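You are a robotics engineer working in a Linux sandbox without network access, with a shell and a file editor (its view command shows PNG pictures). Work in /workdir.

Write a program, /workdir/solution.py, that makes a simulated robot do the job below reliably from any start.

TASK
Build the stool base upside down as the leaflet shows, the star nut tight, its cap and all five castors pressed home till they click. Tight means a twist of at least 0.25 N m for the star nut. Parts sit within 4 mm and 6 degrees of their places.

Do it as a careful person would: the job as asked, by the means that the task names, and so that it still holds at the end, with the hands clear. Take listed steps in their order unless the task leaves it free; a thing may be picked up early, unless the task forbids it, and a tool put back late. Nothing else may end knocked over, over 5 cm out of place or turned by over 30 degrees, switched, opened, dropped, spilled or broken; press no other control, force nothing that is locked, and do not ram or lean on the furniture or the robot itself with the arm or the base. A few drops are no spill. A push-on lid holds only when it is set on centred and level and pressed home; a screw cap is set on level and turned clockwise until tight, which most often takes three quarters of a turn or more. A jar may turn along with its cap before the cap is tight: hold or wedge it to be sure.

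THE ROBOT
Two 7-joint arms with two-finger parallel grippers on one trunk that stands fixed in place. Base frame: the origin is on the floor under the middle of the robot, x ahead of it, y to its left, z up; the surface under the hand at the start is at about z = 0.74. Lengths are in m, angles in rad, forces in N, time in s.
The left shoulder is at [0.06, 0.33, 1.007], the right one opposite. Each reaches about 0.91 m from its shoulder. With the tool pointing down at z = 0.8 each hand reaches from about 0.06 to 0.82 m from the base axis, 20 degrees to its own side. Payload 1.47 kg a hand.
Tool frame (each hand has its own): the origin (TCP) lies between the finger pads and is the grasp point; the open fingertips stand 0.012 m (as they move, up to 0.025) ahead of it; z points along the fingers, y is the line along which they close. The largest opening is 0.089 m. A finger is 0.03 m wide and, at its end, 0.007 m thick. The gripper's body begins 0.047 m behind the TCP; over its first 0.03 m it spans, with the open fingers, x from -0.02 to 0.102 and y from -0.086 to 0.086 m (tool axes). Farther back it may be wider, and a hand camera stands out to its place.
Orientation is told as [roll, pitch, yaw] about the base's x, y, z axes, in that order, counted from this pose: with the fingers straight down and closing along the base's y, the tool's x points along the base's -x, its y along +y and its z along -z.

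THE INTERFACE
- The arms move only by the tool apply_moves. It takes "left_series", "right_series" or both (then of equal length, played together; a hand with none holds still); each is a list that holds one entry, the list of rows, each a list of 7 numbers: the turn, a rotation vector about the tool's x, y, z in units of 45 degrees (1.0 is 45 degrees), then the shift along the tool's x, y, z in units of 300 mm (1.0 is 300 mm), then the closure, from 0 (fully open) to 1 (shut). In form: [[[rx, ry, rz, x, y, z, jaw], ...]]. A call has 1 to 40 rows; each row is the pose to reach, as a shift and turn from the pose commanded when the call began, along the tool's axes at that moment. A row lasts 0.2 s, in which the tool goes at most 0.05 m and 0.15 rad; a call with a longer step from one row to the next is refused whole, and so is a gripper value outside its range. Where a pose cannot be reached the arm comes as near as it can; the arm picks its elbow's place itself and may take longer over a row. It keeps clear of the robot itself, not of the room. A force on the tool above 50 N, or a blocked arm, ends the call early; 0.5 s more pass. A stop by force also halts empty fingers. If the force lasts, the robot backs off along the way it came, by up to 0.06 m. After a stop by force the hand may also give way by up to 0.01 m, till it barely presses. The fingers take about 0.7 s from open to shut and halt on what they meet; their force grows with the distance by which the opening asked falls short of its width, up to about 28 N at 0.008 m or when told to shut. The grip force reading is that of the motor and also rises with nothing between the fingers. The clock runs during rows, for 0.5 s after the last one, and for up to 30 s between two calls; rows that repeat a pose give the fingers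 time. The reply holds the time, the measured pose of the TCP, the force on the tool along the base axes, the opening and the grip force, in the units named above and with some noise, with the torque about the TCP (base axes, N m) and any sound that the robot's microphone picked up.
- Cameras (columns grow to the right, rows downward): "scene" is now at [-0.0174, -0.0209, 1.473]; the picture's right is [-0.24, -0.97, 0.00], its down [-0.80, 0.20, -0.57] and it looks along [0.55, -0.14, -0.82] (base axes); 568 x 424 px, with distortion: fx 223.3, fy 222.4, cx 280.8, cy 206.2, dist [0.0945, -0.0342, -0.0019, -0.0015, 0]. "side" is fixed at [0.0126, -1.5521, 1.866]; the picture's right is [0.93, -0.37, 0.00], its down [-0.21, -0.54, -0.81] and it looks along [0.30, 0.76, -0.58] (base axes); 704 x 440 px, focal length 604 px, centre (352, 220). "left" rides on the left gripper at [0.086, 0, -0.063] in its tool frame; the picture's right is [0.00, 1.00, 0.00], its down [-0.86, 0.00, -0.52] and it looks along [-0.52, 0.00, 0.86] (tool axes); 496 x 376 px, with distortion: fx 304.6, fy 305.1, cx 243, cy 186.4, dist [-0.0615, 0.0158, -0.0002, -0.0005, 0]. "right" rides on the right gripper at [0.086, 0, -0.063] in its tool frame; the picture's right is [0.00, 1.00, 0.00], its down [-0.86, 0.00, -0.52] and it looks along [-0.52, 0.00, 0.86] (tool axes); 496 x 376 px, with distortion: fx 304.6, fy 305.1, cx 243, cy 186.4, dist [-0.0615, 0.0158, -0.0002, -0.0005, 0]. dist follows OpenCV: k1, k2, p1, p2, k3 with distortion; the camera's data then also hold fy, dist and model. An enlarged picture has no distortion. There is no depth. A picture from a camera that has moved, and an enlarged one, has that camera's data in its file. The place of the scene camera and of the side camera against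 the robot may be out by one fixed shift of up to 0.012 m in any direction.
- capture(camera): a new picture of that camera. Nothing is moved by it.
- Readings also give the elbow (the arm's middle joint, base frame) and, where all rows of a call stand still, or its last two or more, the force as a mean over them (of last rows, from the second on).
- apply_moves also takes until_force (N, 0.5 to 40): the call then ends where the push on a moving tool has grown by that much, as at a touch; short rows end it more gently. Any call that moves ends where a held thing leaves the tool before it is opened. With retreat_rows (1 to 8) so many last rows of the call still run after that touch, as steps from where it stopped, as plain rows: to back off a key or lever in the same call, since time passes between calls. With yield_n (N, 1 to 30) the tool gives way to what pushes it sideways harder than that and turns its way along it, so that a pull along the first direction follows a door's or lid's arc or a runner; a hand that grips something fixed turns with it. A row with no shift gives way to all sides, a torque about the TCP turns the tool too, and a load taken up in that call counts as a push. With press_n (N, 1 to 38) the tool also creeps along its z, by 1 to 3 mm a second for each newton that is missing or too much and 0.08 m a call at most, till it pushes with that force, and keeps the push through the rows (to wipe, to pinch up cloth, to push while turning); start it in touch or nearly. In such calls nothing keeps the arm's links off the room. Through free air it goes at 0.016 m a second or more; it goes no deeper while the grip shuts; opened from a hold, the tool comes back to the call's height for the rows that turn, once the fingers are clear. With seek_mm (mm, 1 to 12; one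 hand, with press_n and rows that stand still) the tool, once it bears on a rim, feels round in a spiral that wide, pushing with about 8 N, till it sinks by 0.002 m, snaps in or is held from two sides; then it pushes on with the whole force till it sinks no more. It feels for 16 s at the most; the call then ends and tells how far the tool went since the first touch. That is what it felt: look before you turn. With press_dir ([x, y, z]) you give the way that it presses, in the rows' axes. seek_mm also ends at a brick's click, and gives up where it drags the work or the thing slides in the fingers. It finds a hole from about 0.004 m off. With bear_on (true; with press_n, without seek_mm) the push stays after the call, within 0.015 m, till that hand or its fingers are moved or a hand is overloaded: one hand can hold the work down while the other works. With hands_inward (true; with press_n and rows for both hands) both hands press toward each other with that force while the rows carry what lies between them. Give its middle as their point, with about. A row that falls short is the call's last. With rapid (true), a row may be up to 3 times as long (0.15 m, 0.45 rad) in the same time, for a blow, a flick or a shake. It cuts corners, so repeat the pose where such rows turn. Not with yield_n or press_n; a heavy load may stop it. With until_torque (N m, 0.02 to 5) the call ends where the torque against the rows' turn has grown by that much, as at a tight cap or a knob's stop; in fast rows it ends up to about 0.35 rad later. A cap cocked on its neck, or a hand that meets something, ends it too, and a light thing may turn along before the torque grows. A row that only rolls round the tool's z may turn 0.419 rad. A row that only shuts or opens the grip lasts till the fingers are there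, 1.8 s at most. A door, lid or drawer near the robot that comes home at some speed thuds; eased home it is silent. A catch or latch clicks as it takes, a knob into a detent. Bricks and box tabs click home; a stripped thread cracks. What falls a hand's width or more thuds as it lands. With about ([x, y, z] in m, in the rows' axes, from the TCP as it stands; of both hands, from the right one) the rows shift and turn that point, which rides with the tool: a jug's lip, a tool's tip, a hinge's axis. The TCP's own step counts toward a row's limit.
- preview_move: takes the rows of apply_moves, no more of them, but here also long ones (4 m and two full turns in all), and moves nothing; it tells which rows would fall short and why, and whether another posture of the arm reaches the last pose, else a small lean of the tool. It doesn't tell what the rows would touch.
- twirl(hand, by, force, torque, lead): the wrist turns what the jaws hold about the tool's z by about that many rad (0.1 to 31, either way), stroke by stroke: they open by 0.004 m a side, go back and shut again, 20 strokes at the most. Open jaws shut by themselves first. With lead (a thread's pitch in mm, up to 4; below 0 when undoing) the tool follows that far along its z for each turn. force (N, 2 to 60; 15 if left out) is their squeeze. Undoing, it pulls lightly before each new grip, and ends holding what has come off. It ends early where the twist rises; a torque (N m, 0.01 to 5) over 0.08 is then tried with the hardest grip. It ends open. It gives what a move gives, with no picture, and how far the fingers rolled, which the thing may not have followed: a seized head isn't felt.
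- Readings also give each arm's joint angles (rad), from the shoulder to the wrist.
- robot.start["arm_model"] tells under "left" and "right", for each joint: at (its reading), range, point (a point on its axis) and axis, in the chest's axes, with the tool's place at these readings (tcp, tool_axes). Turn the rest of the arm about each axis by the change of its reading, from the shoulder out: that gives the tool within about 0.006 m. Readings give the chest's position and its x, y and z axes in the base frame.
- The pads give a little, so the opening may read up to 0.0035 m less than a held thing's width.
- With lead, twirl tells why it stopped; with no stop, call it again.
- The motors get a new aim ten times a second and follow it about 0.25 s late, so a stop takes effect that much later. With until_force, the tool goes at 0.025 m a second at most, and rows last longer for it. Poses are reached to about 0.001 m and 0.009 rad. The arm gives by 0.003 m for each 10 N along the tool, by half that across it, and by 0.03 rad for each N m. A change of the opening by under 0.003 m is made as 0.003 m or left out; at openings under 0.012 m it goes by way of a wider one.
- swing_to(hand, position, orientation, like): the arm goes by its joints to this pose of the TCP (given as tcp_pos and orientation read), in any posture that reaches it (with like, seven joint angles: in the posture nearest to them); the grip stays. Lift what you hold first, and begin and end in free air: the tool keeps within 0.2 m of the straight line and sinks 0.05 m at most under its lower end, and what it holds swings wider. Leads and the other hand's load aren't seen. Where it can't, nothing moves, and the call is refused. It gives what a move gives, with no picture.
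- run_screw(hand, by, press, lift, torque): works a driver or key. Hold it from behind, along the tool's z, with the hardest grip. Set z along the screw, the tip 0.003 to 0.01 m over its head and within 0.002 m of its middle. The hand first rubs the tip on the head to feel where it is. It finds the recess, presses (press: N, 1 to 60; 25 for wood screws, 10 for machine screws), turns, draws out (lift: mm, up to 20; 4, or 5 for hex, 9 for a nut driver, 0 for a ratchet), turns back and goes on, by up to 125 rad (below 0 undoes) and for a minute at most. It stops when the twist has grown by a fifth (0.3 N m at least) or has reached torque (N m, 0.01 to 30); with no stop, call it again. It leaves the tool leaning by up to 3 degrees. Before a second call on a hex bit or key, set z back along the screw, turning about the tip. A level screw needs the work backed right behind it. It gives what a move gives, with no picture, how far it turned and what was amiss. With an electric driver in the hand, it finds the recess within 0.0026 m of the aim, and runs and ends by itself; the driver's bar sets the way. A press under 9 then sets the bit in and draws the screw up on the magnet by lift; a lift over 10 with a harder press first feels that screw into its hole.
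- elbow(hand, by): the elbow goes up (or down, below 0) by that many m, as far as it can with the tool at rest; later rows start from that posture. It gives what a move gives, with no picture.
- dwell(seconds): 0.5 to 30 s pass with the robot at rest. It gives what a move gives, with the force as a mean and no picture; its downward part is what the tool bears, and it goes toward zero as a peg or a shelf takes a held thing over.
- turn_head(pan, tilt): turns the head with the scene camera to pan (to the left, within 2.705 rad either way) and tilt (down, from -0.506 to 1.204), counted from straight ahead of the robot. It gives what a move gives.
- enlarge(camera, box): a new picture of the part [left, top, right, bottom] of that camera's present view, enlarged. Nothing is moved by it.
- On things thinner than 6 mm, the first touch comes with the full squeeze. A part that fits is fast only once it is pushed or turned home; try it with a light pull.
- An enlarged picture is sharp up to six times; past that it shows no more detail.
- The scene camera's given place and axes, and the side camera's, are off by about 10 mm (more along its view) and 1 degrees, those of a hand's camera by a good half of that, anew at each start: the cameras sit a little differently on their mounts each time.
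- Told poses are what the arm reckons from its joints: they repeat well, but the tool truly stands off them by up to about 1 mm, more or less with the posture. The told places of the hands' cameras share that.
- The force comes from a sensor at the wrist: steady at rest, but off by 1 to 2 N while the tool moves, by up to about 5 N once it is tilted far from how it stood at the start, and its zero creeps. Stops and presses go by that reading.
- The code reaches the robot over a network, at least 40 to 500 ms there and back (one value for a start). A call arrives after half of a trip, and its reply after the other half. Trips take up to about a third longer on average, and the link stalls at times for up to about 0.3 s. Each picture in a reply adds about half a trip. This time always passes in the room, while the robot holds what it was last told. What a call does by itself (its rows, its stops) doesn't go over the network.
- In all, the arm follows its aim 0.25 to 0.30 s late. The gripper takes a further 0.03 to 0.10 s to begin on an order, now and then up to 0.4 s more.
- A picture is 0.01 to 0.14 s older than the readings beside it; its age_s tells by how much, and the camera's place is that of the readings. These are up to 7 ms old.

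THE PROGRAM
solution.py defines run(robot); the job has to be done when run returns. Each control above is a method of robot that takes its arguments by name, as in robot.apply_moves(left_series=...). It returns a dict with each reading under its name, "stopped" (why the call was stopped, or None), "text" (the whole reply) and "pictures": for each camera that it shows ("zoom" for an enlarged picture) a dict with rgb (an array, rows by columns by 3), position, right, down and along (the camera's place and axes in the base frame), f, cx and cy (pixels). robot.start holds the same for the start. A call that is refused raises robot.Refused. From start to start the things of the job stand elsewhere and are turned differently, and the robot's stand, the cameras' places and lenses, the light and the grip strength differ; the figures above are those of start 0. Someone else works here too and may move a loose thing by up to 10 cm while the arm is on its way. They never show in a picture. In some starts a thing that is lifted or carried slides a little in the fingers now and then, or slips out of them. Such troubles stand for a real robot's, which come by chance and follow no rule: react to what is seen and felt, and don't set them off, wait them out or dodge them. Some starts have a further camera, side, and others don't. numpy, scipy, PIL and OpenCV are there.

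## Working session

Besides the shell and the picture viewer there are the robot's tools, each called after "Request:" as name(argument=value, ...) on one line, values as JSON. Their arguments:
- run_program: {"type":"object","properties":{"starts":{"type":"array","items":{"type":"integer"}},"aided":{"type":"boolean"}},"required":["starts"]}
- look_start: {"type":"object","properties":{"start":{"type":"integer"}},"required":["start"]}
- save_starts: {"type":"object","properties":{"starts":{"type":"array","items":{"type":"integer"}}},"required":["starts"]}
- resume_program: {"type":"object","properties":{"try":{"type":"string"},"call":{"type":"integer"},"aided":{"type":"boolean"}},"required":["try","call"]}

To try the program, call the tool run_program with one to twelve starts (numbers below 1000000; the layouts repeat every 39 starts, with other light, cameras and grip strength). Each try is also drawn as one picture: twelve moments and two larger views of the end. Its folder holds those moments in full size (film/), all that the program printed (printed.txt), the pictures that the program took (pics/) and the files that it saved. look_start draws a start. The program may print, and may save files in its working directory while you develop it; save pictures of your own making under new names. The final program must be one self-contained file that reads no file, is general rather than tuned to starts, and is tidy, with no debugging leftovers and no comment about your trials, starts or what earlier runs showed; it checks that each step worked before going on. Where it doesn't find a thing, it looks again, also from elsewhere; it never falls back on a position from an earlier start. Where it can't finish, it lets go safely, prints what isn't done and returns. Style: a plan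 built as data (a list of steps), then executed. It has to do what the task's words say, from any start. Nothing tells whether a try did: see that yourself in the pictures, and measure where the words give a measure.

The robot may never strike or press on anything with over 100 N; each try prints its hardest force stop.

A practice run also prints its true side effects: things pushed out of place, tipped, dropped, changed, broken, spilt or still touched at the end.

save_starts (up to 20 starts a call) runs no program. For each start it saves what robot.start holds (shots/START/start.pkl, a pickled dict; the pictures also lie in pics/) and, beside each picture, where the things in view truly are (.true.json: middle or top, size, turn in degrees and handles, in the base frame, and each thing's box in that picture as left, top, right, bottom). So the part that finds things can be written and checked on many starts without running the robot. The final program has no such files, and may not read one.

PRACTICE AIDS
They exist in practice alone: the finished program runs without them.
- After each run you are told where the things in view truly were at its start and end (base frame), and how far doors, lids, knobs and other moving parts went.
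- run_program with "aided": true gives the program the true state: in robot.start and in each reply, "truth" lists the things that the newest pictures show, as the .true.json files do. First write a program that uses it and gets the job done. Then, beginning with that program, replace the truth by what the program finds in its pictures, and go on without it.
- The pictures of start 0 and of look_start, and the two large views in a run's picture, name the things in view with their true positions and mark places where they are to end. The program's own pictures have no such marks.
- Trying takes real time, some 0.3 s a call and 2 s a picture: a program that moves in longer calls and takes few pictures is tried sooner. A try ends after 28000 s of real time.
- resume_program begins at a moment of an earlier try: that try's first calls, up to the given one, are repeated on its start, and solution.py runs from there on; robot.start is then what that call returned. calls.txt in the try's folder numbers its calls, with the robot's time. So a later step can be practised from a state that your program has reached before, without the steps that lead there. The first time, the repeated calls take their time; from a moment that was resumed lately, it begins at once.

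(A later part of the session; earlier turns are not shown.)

```bash
cd /workdir/dev; cat src/10_head.py src/15_debug.py src/20_shapes.py
```

```text
"""Builds the stool base upside down: legs, clamp plate, washer, star nut, cap, castors.

The hand cameras survey the bench and are calibrated on the hub.  Every part is located by fitting the
edges of its model to pictures, on the bench and again in the fingers.  The job is a list of steps
(PLAN); each step is checked before the next one begins.  Lengths are in metres unless marked as mm.
"""
import itertools
from contextlib import suppress
from dataclasses import dataclass, field, replace
from functools import cached_property, lru_cache

import cv2
import numpy as np
from scipy.optimize import least_squares
from scipy.spatial import ConvexHull
from scipy.spatial.transform import Rotation

MM = 0.001
DEG = np.pi / 180
HANDS = ("left", "right")
X, Y, Z = np.eye(3)


class Trouble(Exception):
    """A step did not work as planned."""


class Refusal(Trouble):
    """The robot refused a call, and nothing moved."""


# ---------------------------------------------------------------------------------------------- poses

def turn(axis, angle=1.0):
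    """The pose that turns about an axis through the origin."""
    pose = np.eye(4)
    pose[:3, :3] = cv2.Rodrigues(np.asarray(axis, float) * angle)[0]
    return pose


def shift(x=0.0, y=0.0, z=0.0):
    pose = np.eye(4)
    pose[:3, 3] = x, y, z
    return pose


def frame(origin, x, y, z):
    pose = np.eye(4)
    pose[:3] = np.column_stack([x, y, z, origin])
    return pose


def inv(pose):
    return np.linalg.inv(pose)


def carry(pose, points):
    """The points as moved by a pose."""
    return np.asarray(points) @ pose[:3, :3].T + pose[:3, 3]


def length(vectors):
    return np.linalg.norm(vectors, axis=-1)


def unit(vectors):
    return vectors / (length(vectors)[..., None] + 1e-12)


def rotvec(pose):
    return Rotation.from_matrix(pose[..., :3, :3]).as_rotvec()


def heading(vector):
    return np.arctan2(vector[1], vector[0])


def wrap(angle, period=2 * np.pi):
    return (angle + period / 2) % period - period / 2


def tilt_of(pose):
    """The angle between a pose's z and straight up."""
    return np.arccos(np.clip(pose[2, 2], -1, 1))


def lifted(pose, height):
    return shift(z=height) @ pose


def way_out(tools):
    """The direction in which fingers leave what lies between them: as near to straight up as their pads allow."""
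    return unit(Z - tools[..., :3, 1] * tools[..., 2:3, 1])


def backed(tool, distance):
    return shift(*distance * way_out(tool)) @ tool


def apart(a, b):
    return length(a[:3, 3] - b[:3, 3])


def swing(source, target):
    """The shortest turn that takes one direction to another."""
    axis = np.cross(source, target)
    if length(axis) < 1e-9:
        axis = np.cross(source, [0.36, 0.48, 0.8])
    return turn(unit(axis), np.arccos(np.clip(np.dot(source, target), -1, 1)))


def turned_at(pose, rotation, point):
    """The pose after a turn about a point, both given in the base frame."""
    return shift(*point) @ rotation @ shift(*-np.asarray(point)) @ pose


def nudged(pose, step):
    """The pose after a small shift and turn along its own axes."""
    return pose @ shift(*step[:3]) @ turn(step[3:])


def difference(a, b):
    """The shift and turn, along the axes of pose a, that lead to pose b."""
    step = inv(a) @ b
    return np.concatenate([step[:3, 3], rotvec(step)])


import pickle, os, time
DBG = {"n": 0, "log": None, "t0": time.time(), "save": False}


def debug(*words):
    with np.printoptions(precision=4, suppress=True, linewidth=200):
        text = " ".join(f"{w:.4g}" if isinstance(w, (float, np.floating)) else str(w) for w in words)
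    if DBG["log"]:
        DBG["log"].write(text + "\n"); DBG["log"].flush()
    elif not DBG.get("quiet"):
        print(text)


def debug_call(arm, control, arguments, reply):
    DBG["n"] += 1
    h = arm.name
    extra = [l for l in reply["text"].split("\n") if not l.startswith(("t:", "stopped", "left_", "right_", "chest", "head", "left joints", "right joints"))]
    opts = {k: v for k, v in arguments.items() if not k.endswith("series") and k not in ("position", "orientation", "like", "hand")}
    debug(f"    #{DBG['n']} t={reply['t']} {h[0]} {control[:5]}", opts or "", reply[h + "_tcp_pos"], "F", reply[h + "_wrist_force"], "M", reply[h + "_wrist_torque"],
          "gap", reply[h + "_finger_gap"], reply[h + "_grip_force"], reply["stopped"] or "", extra or "")


def debug_look(arm, view, reply):
    DBG["n"] += 1
    view.number = DBG["n"]
    debug(f"    #{DBG['n']} look {arm.name[0]}", (difference(arm.pose, view.tool) * 1000).round(1))
    DBG["truth"] = reply.get("truth")
    if reply.get("heard"): debug("heard", reply["heard"])
    if DBG["save"]:
        p = dict(reply["pictures"]["zoom"]); p["rgb"] = cv2.imencode(".png", p["rgb"])[1]
        pickle.dump(dict(picture=p, hand=arm.name, gap=arm.gap, error=arm.lens.error, offset=np.mean(arm.lens.offsets, 0), hue=arm.lens.bench_hue, truth=reply.get("truth")), open(f"v{DBG['n']:04d}.pkl", "wb"))


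def debug_fit(tag, views, bodies, others=()):
    if DBG["save"]:
        names = {k.shape: n for n, k in KINDS.items()}
        for view in views:
            pickle.dump(dict(view=view.number, bodies=[(names[s], p) for s, p in bodies], others=[(names[s], p) for s, p in others]), open(f"f{view.number:04d}_{tag}.pkl", "wb"))


def debug_state(job, tag):
    if not DBG["save"] or not job.calibrated:
        return
    b = job.bench
    st = dict(n=DBG["n"], level=b.level, top=np.packbits(b.top), site=job.site, surveys=job.surveys,
              things=[dict(t.__dict__, kind=t.kind.name) for t in b.things],
              arms=[dict(error=a.lens.error, offset=np.mean(a.lens.offsets, 0), hue=a.lens.bench_hue, pose=a.pose, jaw=a.jaw, hold=a.hold, load=b.things.index(a.load) if a.load else None) for a in job.arms],
              start={k: v for k, v in job.arms[0].robot.start.items() if k in ("arm_model", "chest position", "chest axes")},
              readings={k: v for k, v in job.arms[0].readings.items() if k not in ("pictures", "truth", "arm_model")},
              optics={h: dict(job.arms[0].robot.start["pictures"][h], rgb=job.arms[0].robot.start["pictures"][h]["rgb"].shape) for h in HANDS})
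    pickle.dump(st, open(f"s{DBG['n']:04d}_{tag}.pkl", "wb"))
    debug("STATE", DBG["n"], tag, "real", round(time.time() - DBG["t0"]))


def debug_restore(robot, blob):
    import base64, zlib
    st = pickle.loads(zlib.decompress(base64.b64decode(blob))) if isinstance(blob, str) else blob
    class Again:
        Refused = getattr(robot, "Refused", Exception)
        start = {**st["readings"], **st["start"], "pictures": {h: dict(p, rgb=np.zeros(p["rgb"], np.uint8)) for h, p in st["optics"].items()}}
        def __getattr__(self, name):
            return getattr(robot, name)
    job = Job(Again())
    b = job.bench
    b.level, job.site = st["level"], st["site"]
    b.top = np.unpackbits(st["top"])[:b.top.size].reshape(b.top.shape) > 0
    b.things = [Thing(None, None) for t in st["things"]]
    for t, z in zip(b.things, st["things"]):
        t.__dict__.update(z, kind=KINDS[z["kind"]])
    job.calibrated, job.surveys = True, st.get("surveys", 1)
    for a, z in zip(job.arms, st["arms"]):
        a.lens.error, a.lens.bench_hue, a.pose, a.jaw, a.hold = z["error"], z["hue"], z["pose"], z["jaw"], z["hold"]
        a.lens.offsets = [z.get("offset", np.zeros(6))] * 20
        a.load = None if z["load"] is None else b.things[z["load"]]
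    DBG["n"] = st["n"]
    return job


def debug_start(robot):
    DBG.update(log=open("log.txt", "w"), save=True)
    return debug_restore(robot, STATE) if "STATE" in globals() else Job(robot)


# --------------------------------------------------------------------------------------------- shapes

class Shape:
    """A body given in mm: convex solids, sharp edges (polylines) and round barrels (start, end, radius)."""

    def __init__(self, solids, lines=(), barrels=(), spacing=2.0):
        self.solids = [np.asarray(solid, float) * MM for solid in solids]
        planes = [np.unique(ConvexHull(solid).equations.round(6), axis=0) for solid in self.solids]
        self.planes = np.vstack(planes)
        self.first_plane = np.cumsum([0] + [len(p) for p in planes[:-1]])
        self.corners = np.vstack(self.solids)
        self.middle = (self.corners.min(0) + self.corners.max(0)) / 2
        self.radius = length(self.corners - self.middle).max()
        edges = [self.sample(line, spacing) for line in lines] + [np.zeros((0, 6))]
        rounds = [np.insert(self.sample([a, b], spacing), 6, r * MM, 1) for a, b, r in barrels]
        self.edges, self.barrels = np.vstack(edges), np.vstack(rounds + [np.zeros((0, 7))])

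    @staticmethod
    def sample(line, spacing):
        """Points along a polyline, each with the line's direction."""
        line = np.asarray(line, float)
        rows = []
        for a, b in zip(line[:-1], line[1:]):
            count = max(1, int(length(b - a) / spacing - 0.5))
            rows += [np.concatenate([(a + (b - a) * k / (count + 1)) * MM, unit(b - a)]) for k in range(1, count + 1)]
        return np.array(rows)

    def outline(self, eye):
        """Edge points and directions, with the sides of the barrels as they are seen from the eye."""
        centres, axes, radii = self.barrels[:, :3], self.barrels[:, 3:6], self.barrels[:, 6:]
        toward = np.cross(axes, np.cross(eye - centres, axes))
        lean = np.minimum(radii / (length(toward)[:, None] + 1e-9), 1)
        near = centres + radii * lean * unit(toward)
        side = radii * np.sqrt(1 - lean ** 2) * unit(np.cross(axes, toward))
        return np.vstack([self.edges[:, :3], near + side, near - side]), np.vstack([self.edges[:, 3:], axes, axes])

    def entry(self, origins, directions, shrink=0.0):
        """How far each ray goes before it enters the body (infinite where it misses)."""
        depth = origins @ self.planes[:, :3].T + self.planes[:, 3] + shrink
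        rate = directions @ self.planes[:, :3].T + 1e-9
        meet = -depth / rate
        enter = np.maximum.reduceat(np.where(rate < 0, meet, -np.inf), self.first_plane, 1)
        leave = np.minimum.reduceat(np.where(rate > 0, meet, np.inf), self.first_plane, 1)
        return np.where((enter < leave) & (leave > 0), enter, np.inf).min(1)

    def skin(self, spacing):
        """Points spread over the surface."""
        points = []
        for solid in self.solids:
            for a, b, c in solid[ConvexHull(solid).simplices]:
                n = int(max(length(b - a), length(c - a), length(c - b)) / spacing) + 1
                points += [a + (b - a) * i / n + (c - a) * j / n for i in range(n + 1) for j in range(n + 1 - i)]
        points = np.array(points)
        points = points[np.argsort(-length(points - self.middle))]
        return points[np.unique(np.round(points / spacing), axis=0, return_index=True)[1]]


def grounded(shape, pose, level):
    """The pose, raised or lowered till the shape stands on a level."""
    return lifted(pose, level - carry(pose, shape.corners)[:, 2].min())


def box(xs, ys, zs):
    return list(itertools.product(xs, ys, zs))


def at_height(points, z):
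    return [(x, y, z) for x, y in points]


def prism(points, low, high):
    return at_height(points, low) + at_height(points, high)


def circle(radius, z, x=0.0, start=0, stop=360):
    angles = np.linspace(start, stop, max(5, int(radius ** 0.6 * (stop - start) / 60))) * DEG
    radius /= np.cos((angles[1] - angles[0]) / 2)
    return [(x + radius * np.cos(a), radius * np.sin(a), z) for a in angles]


def drum(radius, low, high, x=0.0):
    angles = np.arange(0, 360, 18) * DEG
    return prism([(x + radius * np.cos(a), radius * np.sin(a)) for a in angles], low, high)


def mirrored(points):
    """Half an outline (y > 0), continued by its mirror image."""
    return list(points) + [(p[0], -p[1], *p[2:]) for p in points[::-1]]


def both_sides(lines):
    return list(lines) + [np.multiply(line, [1, -1, 1]) for line in lines]


def fivefold(lines):
    return [carry(turn(Z, 72 * DEG * k), line) for k in range(5) for line in lines]


def hub_shape():
    """Stands on its origin; a slot opens along x."""
    tip = (61 * np.cos(36 * DEG), 61 * np.sin(36 * DEG))
    root = (30.6, 30.6 * np.tan(36 * DEG))
    slot = [(56, 7.5), (41.5, 7.5), (41.5, 14.45), (30.6, 14.45)]
    rim = [(56, 7.5), (56, 20), tip]
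    solids = fivefold(both_sides([prism([(30.6, 14.45), (56, 14.45), (56, 20), tip, root], 0, 38),
                                  box((41.5, 56), (7.5, 14.45), (0, 38))]) + [box((30, 56), (-15, 15), (0, 6))])
    solids += [np.vstack(fivefold([prism([root], 0, 38)])), drum(4.8, 38, 76)]
    lines = fivefold([at_height(mirrored(slot), 38)] + both_sides([at_height(rim, 38), prism(rim[:1], 6, 38)]))
    return Shape(solids, lines + [circle(4.7, 76)], [((0, 0, 54), (0, 0, 75), 4.9)], spacing=2.5)


def leg_shape():
    """Lies on its origin, the tenon toward -x and the socket toward +x."""
    tenon = [(-63.4, 7.05), (-79, 7.05), (-79, 14), (-89, 14)]
    flank = [(-63.4, 16, 37), (64, 12, 24.7)]
    belly = [(-63.4, 16, 4), (-63.4, 13, 0), (64, 12, 4), (64, 9, 0)]
    solids = [box((-89, -79), (-14, 14), (7, 38)), box((-79, -63), (-7, 7), (7, 38)),
              mirrored(flank + belly), drum(13.9, 0, 30, 75)]
    lines = [at_height(mirrored(tenon), 38), at_height(mirrored(tenon), 7.4), circle(9, 30, 75), circle(6.35, 30, 75),
             circle(13.9, 30, 75, -125, 125)]
    lines += [[(x, y, 30.88 - 0.0965 * x) for x, y in mirrored([(a, 8.2), (b, 8.2)]) + [(a, 8.2)]]
              for a, b in ((-56.5, -21.7), (-17.3, 18), (22.3, 57.5))]
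    lines += both_sides([[(-63.4, 7, 37)] + flank, prism(tenon[2:3], 7.4, 38), prism(tenon[3:], 7.4, 38),
                         [flank[0], belly[0], belly[2]]])
    return Shape(solids, lines, [((75, 0, 6), (75, 0, 30), 13.9)], spacing=2.5)


def plate_shape():
    lines = [circle(54, 2.8), circle(19.8, 12.8), circle(5.5, 12.8), circle(19.8, 3)]
    return Shape([drum(54, 0, 3), drum(20, 3, 13)], lines, [((0, 0, 3), (0, 0, 13), 19.9)])


def washer_shape():
    return Shape([drum(15, 0, 2)], [circle(15, 1.8), circle(15, 0.2), circle(5.55, 2), circle(5.55, 0)])


def nut_shape():
    """Stands on its collar; a lobe points along x."""
    angles = np.arange(0, 361, 6)
    radii = np.interp(np.abs(wrap(angles, 72)), np.arange(0, 37, 6), [22.15, 22.05, 21.55, 20.35, 19.05, 17.85, 17.4])
    rim = np.column_stack([radii * np.cos(angles * DEG), radii * np.sin(angles * DEG)])
    lobe = prism([*rim[:6], *rim[-6:], (0, 0)], 5.3, 13.3)
    lines = [at_height(rim, 13.3), at_height(rim, 5.3), circle(8, 14), circle(5.3, 14), circle(5.3, 0)]
    return Shape(fivefold([lobe]) + [drum(17, 5.3, 13.3), drum(11, 0, 6), drum(8, 13, 14)], lines)


def cap_shape():
    """Stands on its open end; the other end has a rounded rim."""
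    rim = circle(5.7, 8.7)
    barrels = [((0, 0, 0), (0, 0, 8.7), 9)] + [(a, b, 3.3) for a, b in zip(rim[:-1], rim[1:])]
    return Shape([drum(9, 0, 8.7) + drum(8, 0, 11) + drum(5.7, 0, 12)], [circle(8.9, 0.1), circle(5, 0)], barrels, 1.2)


def castor_shape():
    """The origin is the middle of the wheels, which turn about y; the stem points down."""
    def on_axle(points):
        return carry(turn(X, 90 * DEG), points)

    solids = [on_axle(drum(25, -20, 20) + drum(20, -23.6, 23.6)), drum(9.3, -30, -5, 17), drum(5, -53, -30, 17)]
    lines = both_sides([on_axle(circle(19.6, 23.5)), on_axle(circle(24.8, 21.3, 0, 30, 215)),
                        on_axle(circle(24.6, 10, 0, 30, 215))])
    hood = both_sides([on_axle(circle(27.25, 19, 0, 221, 372))])
    lines += hood + [[hood[0][k], hood[1][k]] for k in (0, -1)] + [circle(8, -31, 17), circle(3.4, -53, 17)]
    barrels = [((17, 0, -32), (17, 0, -51), 5), ((17, 0, -20), (17, 0, -30), 9.4)]
    barrels += [(*ends, 25) for ends in both_sides([[(0, 10, 0), (0, 21, 0)]])]
    return Shape(solids, lines, barrels)


def finger_reach(gap):
    """How far the fingertips stand ahead of the grasp point at an opening."""
    return np.sqrt(0.055 ** 2 - (gap / 2 - 0.009) ** 2) - 0.030


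def finger_solids(gap):
    """The two fingers in the tool's frame, in mm."""
    y, z = gap / 2 / MM, finger_reach(gap) / MM
    return both_sides([box((-15, 15), (y, y + 6.5), (z - 41, z)), box((-9, 9), (y + 6, y + 14), (z - 41, z - 7)),
                       box((-14, 14), (y, y + 15), (z - 53, z - 39)) + box((-14, 14), (14, y + 33), (z - 70, z - 64))
                       + box((-8, 8), (14, y + 42), (z - 85, z - 72))])


HAND_SOLIDS = [box((-25, 25), (-49, 49), (-47,)) + box((-38, 38), (-48, 48), (-190,)),
               box((-53, -25), (-18, 18), (-122, -78)), box((72, 106), (-14, 14), (-99, -62)),
               box((75,), (-6, 6), (-95, -82)) + box((35,), (-6, 6), (-125, -110))]
HUB, LEG, PLATE, WASHER = hub_shape(), leg_shape(), plate_shape(), washer_shape()
NUT, CAP, CASTOR = nut_shape(), cap_shape(), castor_shape()
BLOCK = Shape([box((-105, 105), (-80, 80), (0, 28))])
PEG_BOARD = Shape([box((-95, 95), (-28, 28), (0, 8))])
LEAFLET = Shape([box((-5, 193), (-210, 210), (0,)) + box((160, 193), (-210, 210), (268,))])
```

```bash
cd /workdir/dev; cat src/50_plan.py
```

```text
# ------------------------------------------------------------------------------------------- planning

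SLOTS = [turn(Z, 72 * DEG * k) @ shift(0.120) for k in range(5)]
STACK = {"plate": 38 * MM, "washer": 51 * MM, "nut": 53.5 * MM, "cap": 68.5 * MM}
SOCKET = np.array([75, 0, 30]) * MM
STEM_ROOT = np.array([17, 0, -33]) * MM
# The point with which each part enters the assembly, and how far it then sinks.
MOUTH = {"leg": np.array([-80, 0, 7]) * MM, "castor": np.array([17, 0, -53]) * MM, **dict.fromkeys(STACK, np.zeros(3))}
ENTRY = {"leg": 31 * MM, "castor": 20 * MM, **{name: 76 * MM - height for name, height in STACK.items()}}
TURNING_HAND = Shape([drum(112, 0, 420)])       # the space that a hand sweeps as it turns the nut
SAFE_MARGIN = 0.12          # loads are carried and set down this far inside the bench's edge, where they can be
MOST_LEAN = 62 * DEG        # of the fingers, from straight down
SHORT_DROP = 7 * MM         # a thing that is set down tilted may fall this far, as the fingers meet the bench first
WASHER_DROP = 6 * MM        # the fingertips reach under the washer, so it is let go this high over its seat


def spun_like(place, pose, pivot):
    """A place, turned about the upright line through a pivot so that it heads like a pose."""
    return turned_at(place, turn(Z, rotvec(pose @ inv(place))[2]), carry(place, pivot))


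def places_for(name, bench):
    """The poses, in the hub's frame, that the next part of a kind may take."""
    fitted = bench.fitted(name)
    if name == "leg":
        return [slot for slot in SLOTS if all(apart(slot, leg.place) > 0.05 for leg in fitted)]
    if name == "castor":
        sockets = [carry(leg.place, SOCKET) for leg in bench.all("leg")]
        return [shift(*socket) @ turn(Z, yaw) @ shift(*-STEM_ROOT) for socket in sockets
                for yaw in np.arange(0, 360, 20) * DEG
                if all(length(carry(castor.place, STEM_ROOT) - socket) > 0.05 for castor in fitted)]
    return [shift(z=STACK[name]) @ turn(Z, yaw) for yaw in np.arange(0, 360, 20) * DEG]


def home_place(thing):
    """The place of a fitted part once it is all the way down."""
    name, mouth = thing.name, MOUTH[thing.name]
    height = {"leg": 0.0, "castor": SOCKET[2] - STEM_ROOT[2], **STACK}[name] + mouth[2]
    return lifted(thing.place, height - carry(thing.place, mouth)[2])


def pinches(thing):
    """Ways to pinch a thing, in its frame and in mm: middle, closing line, width, points of contact, cost."""
    def patch(u, us, v, vs):
        return np.array([a * u + b * v for a in us for b in vs])

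    name, up = thing.name, thing.pose[2, :3]
    if name == "leg":
        found = []
        for x in (-40, -28, -15, 0, 15, 30, 42):
            width, height, cost, along = 29 - 0.063 * x, 31.3 - 0.0965 * x, abs(x + 20) / 50, range(-14, 15, 4)
            found += [([x, 0, height - 5.8 if up[2] > 0 else 7], Y, width, patch(X, along, Z, range(-8, 6, 2)), cost),
                      ([x, 11 * np.sign(up[1]), height / 2], Z, height, patch(X, along, Y, range(-3, 4)), cost)]
        return found
    if name == "castor":
        found = [([0, 0, 0], Y, 47, patch(X, range(-12, 13, 4), Z, range(-12, 13, 4)), 0.2)] * int(abs(up[1]) < 0.7)
        for angle in np.arange(0, 180, 15) * DEG:
            line = turn(Y, angle)[:3, 0]
            for offset in (0, 8 * np.sign(up[1])):
                found.append(([0, offset, 0], line, 51, patch(Y, np.arange(-21, 22, 3) - offset, X, [0]),
                              0.02 * abs(offset)))
        return found
    width, low, high = {"hub": (10, 50, 75), "plate": (40, 3, 13), "washer": (30, 0, 2), "nut": (42, 6, 14),
                        "cap": (18, 0, 8.7)}[name]
    contact = patch(Z, np.linspace(low - high, high - low, 9) / 2, X, [0])
    if name == "nut":
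        return [(turn(Z, a)[:3, 0] * 1.1 + [0, 0, 10], turn(Z, a)[:3, 0], width,
                 patch(Z, range(-4, 5), turn(Z, a)[:3, 1], [-9, 9]), 0.0) for a in np.arange(0, 360, 72) * DEG]
    level = heading(np.cross(up, Z)) if abs(up[2]) < 0.99 else 0.0
    return [([0, 0, (low + high) / 2], turn(Z, level + a)[:3, 0], width, contact, 0.0)
            for a in np.arange(0, 180, 20) * DEG]


@dataclass
class Grasp:
    tool: np.ndarray        # the tool's pose in the thing's frame
    width: float
    opening: float
    cost: float


def hand_poses(thing, middle, line, width, contact):
    """Tool poses, in a thing's frame, that lay the pads on a pinch; their costs, and which are much alike."""
    up = thing.pose[2, :3]
    down = unit(line * (line @ up) - up)
    if thing.kind.period < 360 and abs(up[2]) > 0.7:
        down = -np.sign(up[2]) * Z
    tools, costs, sorts = [], [], []
    for sign, lean in itertools.product((1, -1), (0, 15, -15, 30, -30, 45, -45, 55, -55)):
        axes = frame(np.multiply(middle, MM), np.cross(sign * line, down), sign * line, down) @ turn(Y, lean * DEG)
        local = contact @ axes[:3, :3]
        for depth, side in itertools.product((0, 1, 2, 3.5, 5, 8, 12, 17), (0, 6, -6, 9, -9, 12, -12) if lean else (0,)):
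            held = ((local[:, 2] < depth - 0.5) & (np.abs(local[:, 0] + side) < 14.5)).mean()
            if held > (0.2 if thing.name == "washer" else 0.35) and depth < local[:, 2].max() + 7:
                tools.append(axes @ shift(-side * MM, 0, depth * MM - finger_reach(width * MM)))
                costs.append(2 * (1 - held) + 0.02 * abs(side) + 0.4 / (depth + 1))
                sorts.append((sign, lean, depth, side) if thing.name == "cap" else (sign, lean))
    return np.array(tools), np.array(costs), sorts


def grasps(thing, terrain):
    """The grasps of a thing that are clear of it and of all else, also on the hand's way to them."""
    found, own = [], Terrain(Bench(0.0))
    for middle, line, width, contact, cost in pinches(thing):
        slope = abs(line @ thing.pose[2, :3])
        if slope > 0.73:
            continue
        tools, costs, sorts = hand_poses(thing, middle, line, width, contact)
        if not len(tools):
            continue
        poses = thing.pose @ tools
        squared = turned_at(thing.pose, swing(way_out(poses[0]), Z), thing.middle)
        own.maps[0] = relief([(thing.kind.shape, squared)], 0.0)
        best, openings = np.full(len(tools), np.inf), np.zeros(len(tools))
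        for spare, extra in ((14, 0.0), (7, 0.5)):
            gaps = (width + 5) * MM, (width + spare) * MM
            fingers = np.vstack([points for gap in gaps for points in hand_points(round(gap / MM))])
            crowding = extra + terrain.crowding(poses, gaps)
            if slope > 0.1:
                crowding = np.maximum(crowding, terrain.crowding(shift(*0.025 * way_out(poses[0])) @ poses, gaps))
            crowding[own.headroom(squared @ tools, fingers, (0,))[0] < 0.5 * MM] = np.inf
            openings[crowding < best] = gaps[1]
            best = np.minimum(best, crowding)
        for bad in terrain.bad_grips:
            best += 3 * ((length(poses[:, :3, 3] - bad[:3, 3]) < 0.025) & (np.abs(poses[:, :3, 1] @ bad[:3, 1]) > 0.9))
        costs, taken = costs + best + cost + 3 * slope, set()
        for k in np.argsort(costs):
            if np.isfinite(costs[k]) and sorts[k] not in taken:
                taken.add(sorts[k])
                found.append(Grasp(tools[k], width * MM, openings[k], costs[k]))
    return found


def rolled(options, leg, terrain):
    """Grasps over a leg's edges, for where it lies too far off for the hand to stand square over it."""
    found = [Grasp(turned_at(grasp.tool, turn(X, roll * DEG), carry(grasp.tool, [0, 0, 0.015])),
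                   grasp.width + 0.14 * abs(roll) * MM, grasp.width + 26 * MM, grasp.cost + abs(roll) / 8)
             for grasp in options for roll in (10, -10, 17, -17, 24, -24)]
    return [grasp for grasp in found
            if np.isfinite(terrain.crowding([leg.pose @ grasp.tool], (grasp.width + 5 * MM, grasp.opening))[0])]


def lean_of(tools):
    """The angle between the fingers and straight down."""
    return np.arccos(np.clip(-tools[..., 2, 2], -1, 1))


def fitting_cost(name, grasp):
    """How ill a grasp suits the fitting of a part; infinite where it will not do."""
    lean = lean_of(grasp.tool)
    if name == "leg":
        slot_off_view = np.arccos(unit(carry(inv(grasp.tool @ CAMERA_MOUNT), [-0.085, 0, 0]))[2]) - 26 * DEG
        unfit = lean > 35 * DEG or grasp.tool[0, 0] > 0 or slot_off_view > 15 * DEG
        return np.inf if unfit else 2 * lean + 5 * max(slot_off_view, 0)
    if name == "castor":
        sight = unit(carry(grasp.tool, CAMERA_MOUNT[:3, 3]) - MOUTH[name])
        beside_stem = MOUTH[name] + 6 * MM * unit(sight * [1, 1, 0]) + 8 * MM * Z
        hidden = np.isfinite(CASTOR.entry(beside_stem[None], sight[None], -1 * MM)[0]) or sight[2] < 0.2
        return np.inf if lean > 62 * DEG or hidden else 1.2 * lean + 3 * abs(grasp.tool[2, 1])
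    if name == "cap" and carry(grasp.tool, hand_points(18)[0])[:, 2].min() < 1.5 * MM:
        return np.inf
    return np.inf if lean > {"nut": 1, "cap": 17}.get(name, 32) * DEG else 3 * lean


@dataclass
class Transfer:
    arm: Arm
    thing: Thing
    grasp: Grasp
    goal: int       # index into the goals that were offered
    cost: float


def plan_transfer(arms, thing, goals, terrain, fitting, goal_costs=0.0):
    """The best hand, grasp and goal for taking a thing to one of some poses, or None."""
    if not len(goals):
        return None
    options = [replace(grasp, cost=grasp.cost + (fitting_cost(thing.name, grasp) if fitting else 0))
               for grasp in grasps(thing, terrain)]
    options = [grasp for grasp in options if np.isfinite(grasp.cost)]
    goals = shift(z=WASHER_DROP * (thing.name == "washer")) @ np.asarray(goals)
    best = best_transfer(arms, thing, options, goals, goal_costs, terrain)
    if best is None and thing.name == "leg" and not fitting:
        return best_transfer(arms, thing, rolled(options, thing, terrain), goals, goal_costs, terrain)
    return best


def best_transfer(arms, thing, options, goals, goal_costs, terrain):
    best = None
    for arm in arms if options else []:
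        picks = thing.pose @ np.array([grasp.tool for grasp in options])
        costs = arm.reach(picks, terrain, CRUISE)[1] + [grasp.cost for grasp in options] + 0.6 * lean_of(picks)
        pairs = []
        for k in np.argsort(costs):
            if np.isinf(costs[k]) or len({pair[1] for pair in pairs}) == 40:
                break
            places = goals @ options[k].tool
            usable = np.flatnonzero(lean_of(places) < MOST_LEAN)[:300]
            if len(usable):
                gaps = options[k].width, options[k].width + 8 * MM
                total = costs[k] + (0.6 * lean_of(places) + goal_costs)[usable] + terrain.crowding(places[usable], gaps)
                pairs += [(cost, k, goal) for cost, goal in zip(total, usable) if np.isfinite(cost)]
        pairs.sort()
        for start in range(0, min(len(pairs), 600), 150):
            batch = pairs[start:start + 150]
            if best and batch[0][0] >= best.cost:
                break
            strains = arm.reach([goals[goal] @ options[k].tool for _, k, goal in batch], terrain, CRUISE)[1]
            for (cost, k, goal), strain in zip(batch, strains):
                if cost + strain < (best.cost if best else np.inf):
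                    best = Transfer(arm, thing, options[k], goal, cost + strain)
    return best


def plan_tightening(bench, arms):
    """The hand that is to turn the nut and the side of its camera; the leg that the other holds, and how."""
    hub, terrain = bench.hub.pose, Terrain(bench)
    holds = []
    for leg in bench.all("leg"):
        around = Terrain(bench, leg, extra=[(TURNING_HAND, hub)])
        holds += [(leg, grasp) for grasp in grasps(leg, around) if grasp.tool[0, 3] > 0.025]
    yaws = np.arange(0, 360, 30) * DEG
    choices = []
    for turner, holder in (arms, arms[::-1]) if holds else []:
        joints, strain = turner.reach([tool_at(hub[:3, 3] + 0.085 * Z, yaw) for yaw in yaws], terrain, 0.05)
        postures, costs = holder.reach([leg.pose @ grasp.tool for leg, grasp in holds], terrain, CRUISE)
        turning = turner.chain.links(joints)[strain.argmin()]
        between = length(holder.chain.links(postures)[:, :, None] - turning).min((1, 2))
        costs += strain.min() + [grasp.cost + lean_of(grasp.tool) for _, grasp in holds] + 30 * np.clip(0.26 - between, 0, 1)
        choices.append((costs.min(), turner, yaws[strain.argmin()], *holds[costs.argmin()]))
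        debug("tightening", turner.name, costs.min(), between[costs.argmin()], lean_of(choices[-1][-1].tool) / DEG)
    cost, *choice = min(choices, key=lambda item: item[0], default=(np.inf,))
    if np.isinf(cost):
        raise Trouble("there is no way to hold the base and turn the nut")
    return choice


def star_points():
    """Points along the finished base, in the hub's frame, and the room that each needs round it."""
    radii = np.array([60, 75, 90, 105, 120, 135, 150, 165, 180, 195])
    rooms = np.array([24, 36, 38, 38, 38, 30, 22, 20, 20, 22])
    points = np.vstack([[0, 0, 0], *fivefold([np.outer(radii, X)])])
    return points * MM, np.concatenate([[68], np.tile(rooms, 5)]) * MM


def in_the_way(bench, pose, hub_only=False):
    """The loose parts that lie where a base with its hub in this pose is to be built."""
    points, rooms = star_points()
    count = 1 if hub_only else None

    def hinders(thing):
        if (room_in(~footprint([thing.body]))[cells(carry(pose, points[:count]))] < rooms[:count] - 5 * MM).any():
            return True
        hemmed_in = not hub_only and thing.name != "leg" and length((thing.middle - pose[:3, 3])[:2]) < 0.22
        return hemmed_in and not grasps(thing, Terrain(Bench(bench.level), extra=finished_base(pose)))

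    return [thing for thing in bench.things if thing.free and thing.name != "hub" and hinders(thing)]


def choose_site(bench, arms):
    """Where to build: on the bench, within reach, off the fixtures, with the least to clear away."""
    points, rooms = star_points()
    hub = bench.hub.pose
    x, y, yaw = np.mgrid[0.34:0.70:0.01, -0.24:0.24:0.01, 0:72 * DEG:4 * DEG].reshape(3, -1)
    x, y, yaw = np.append(x, hub[0, 3]), np.append(y, hub[1, 3]), np.append(yaw, heading(hub[:3, 0]))
    spots = (x + 1j * y)[:, None] + np.exp(1j * yaw)[:, None] * (points[:, 0] + 1j * points[:, 1])
    index = cells(np.stack([spots.real, spots.imag], -1))
    cost = np.where(np.arange(len(x)) < len(x) - 1, 1.2, 0.0)
    cost += 100 * np.clip(0.03 - room_in(bench.top)[index].min(1), 0, 1) + 50 * (room_in(bench.top)[index].min(1) < 0.012)
    for arm in arms:
        stretch = np.abs(spots - complex(*arm.chain.points[0, :2]))
        cost += 25 * np.clip(stretch[:, 0] - 0.57, 0, 1) + 10 * np.clip(0.3 - stretch.min(1), 0, 1)
    for thing in bench.things:
        if thing is bench.hub:
            continue
        spare = (room_in(~footprint([thing.body]))[index] - rooms).min(1)
        if thing.kind.loose:
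            under_hub = room_in(~footprint([thing.body]))[index[0][:, 0], index[1][:, 0]] < rooms[0]
            cost += np.where(under_hub | (thing.name != "leg"), 1.0, 0.3) * (spare < 0)
        else:
            wanted = 0.05 if thing.name == "leaflet" else 0.01
            cost += 50 * (spare < -4 * MM) + 1.0 * np.clip(1 - spare / wanted, 0, 2)
    best = cost.argmin()
    debug("site", x[best], y[best], yaw[best] / DEG, cost[best], "stay", cost[-1])
    return shift(x[best], y[best], bench.level) @ turn(Z, yaw[best])


def finished_base(site):
    """The bodies of the hub, its legs and the plate as they will stand."""
    return [(HUB, site), (PLATE, lifted(site, STACK["plate"]))] + [(LEG, site @ slot) for slot in SLOTS]


def spare_places(bench, arms, thing, site):
    """Roomy poses within easy reach in which a thing may be set aside, and their costs: the best way up first."""
    kind = thing.kind
    taken = footprint(bench.bodies(thing))
    if site is not None:
        taken |= footprint(finished_base(site), 0.012) | (length(GRID - site[:2, 3]) < 0.15)
    on_top = room_in(bench.top)
    room = np.minimum(room_in(~taken), on_top + 0.02) * (on_top > 0.015)
    shoulders = np.array([arm.chain.points[0, :2] for arm in arms])
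    stretch = np.clip(np.min([np.abs(length(GRID - shoulder) - 0.45) for shoulder in shoulders], 0) - 0.08, 0, 1)
    merit = np.minimum(room, kind.shape.radius + 0.05) - 0.5 * stretch - 0.05 * length(GRID - thing.middle[:2])
    merit -= 0.2 * np.clip(SAFE_MARGIN - on_top, 0, 1) + (on_top < 0.04)
    spots = []
    for _ in range(14):
        spots.append(np.unravel_index(merit.argmax(), merit.shape))
        merit[length(GRID - GRID[spots[-1]]) < 0.07] = -np.inf
    spins = np.arange(0, 360 if kind.period else 180, kind.period or 20) * DEG
    ways = [[turn(X, sign * tilt * DEG) @ turn(Z, spin) for sign in (1, -1) for spin in spins] if tilt else [UPRIGHT]
            for tilt in kind.tilts if tilt == kind.tilts[0] or (tilt + 20) * DEG < tilt_of(thing.pose)]
    for rests in ways + [[thing.pose]]:
        poses, costs = [], []
        for spot, rest, yaw in itertools.product(spots, rests, np.arange(0, 360, 30) * DEG):
            pose = kind.resting(rest, *GRID[spot], bench.level + SHORT_DROP * (rest is not UPRIGHT), yaw)
            spare = room[cells(carry(pose, skin_of(kind.shape)))].min()
            if spare > 0.008:
                outward = unit(GRID[spot] - shoulders[length(shoulders - GRID[spot]).argmin()])
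                poses.append(pose)
                costs.append(2.5 * max(1 - spare / 0.05, 0) + 12 * stretch[spot] + 0.8 * pose[:2, 2] @ outward
                             + length(GRID[spot] - thing.middle[:2]))
        if poses:
            yield np.array(poses), np.array(costs)
```

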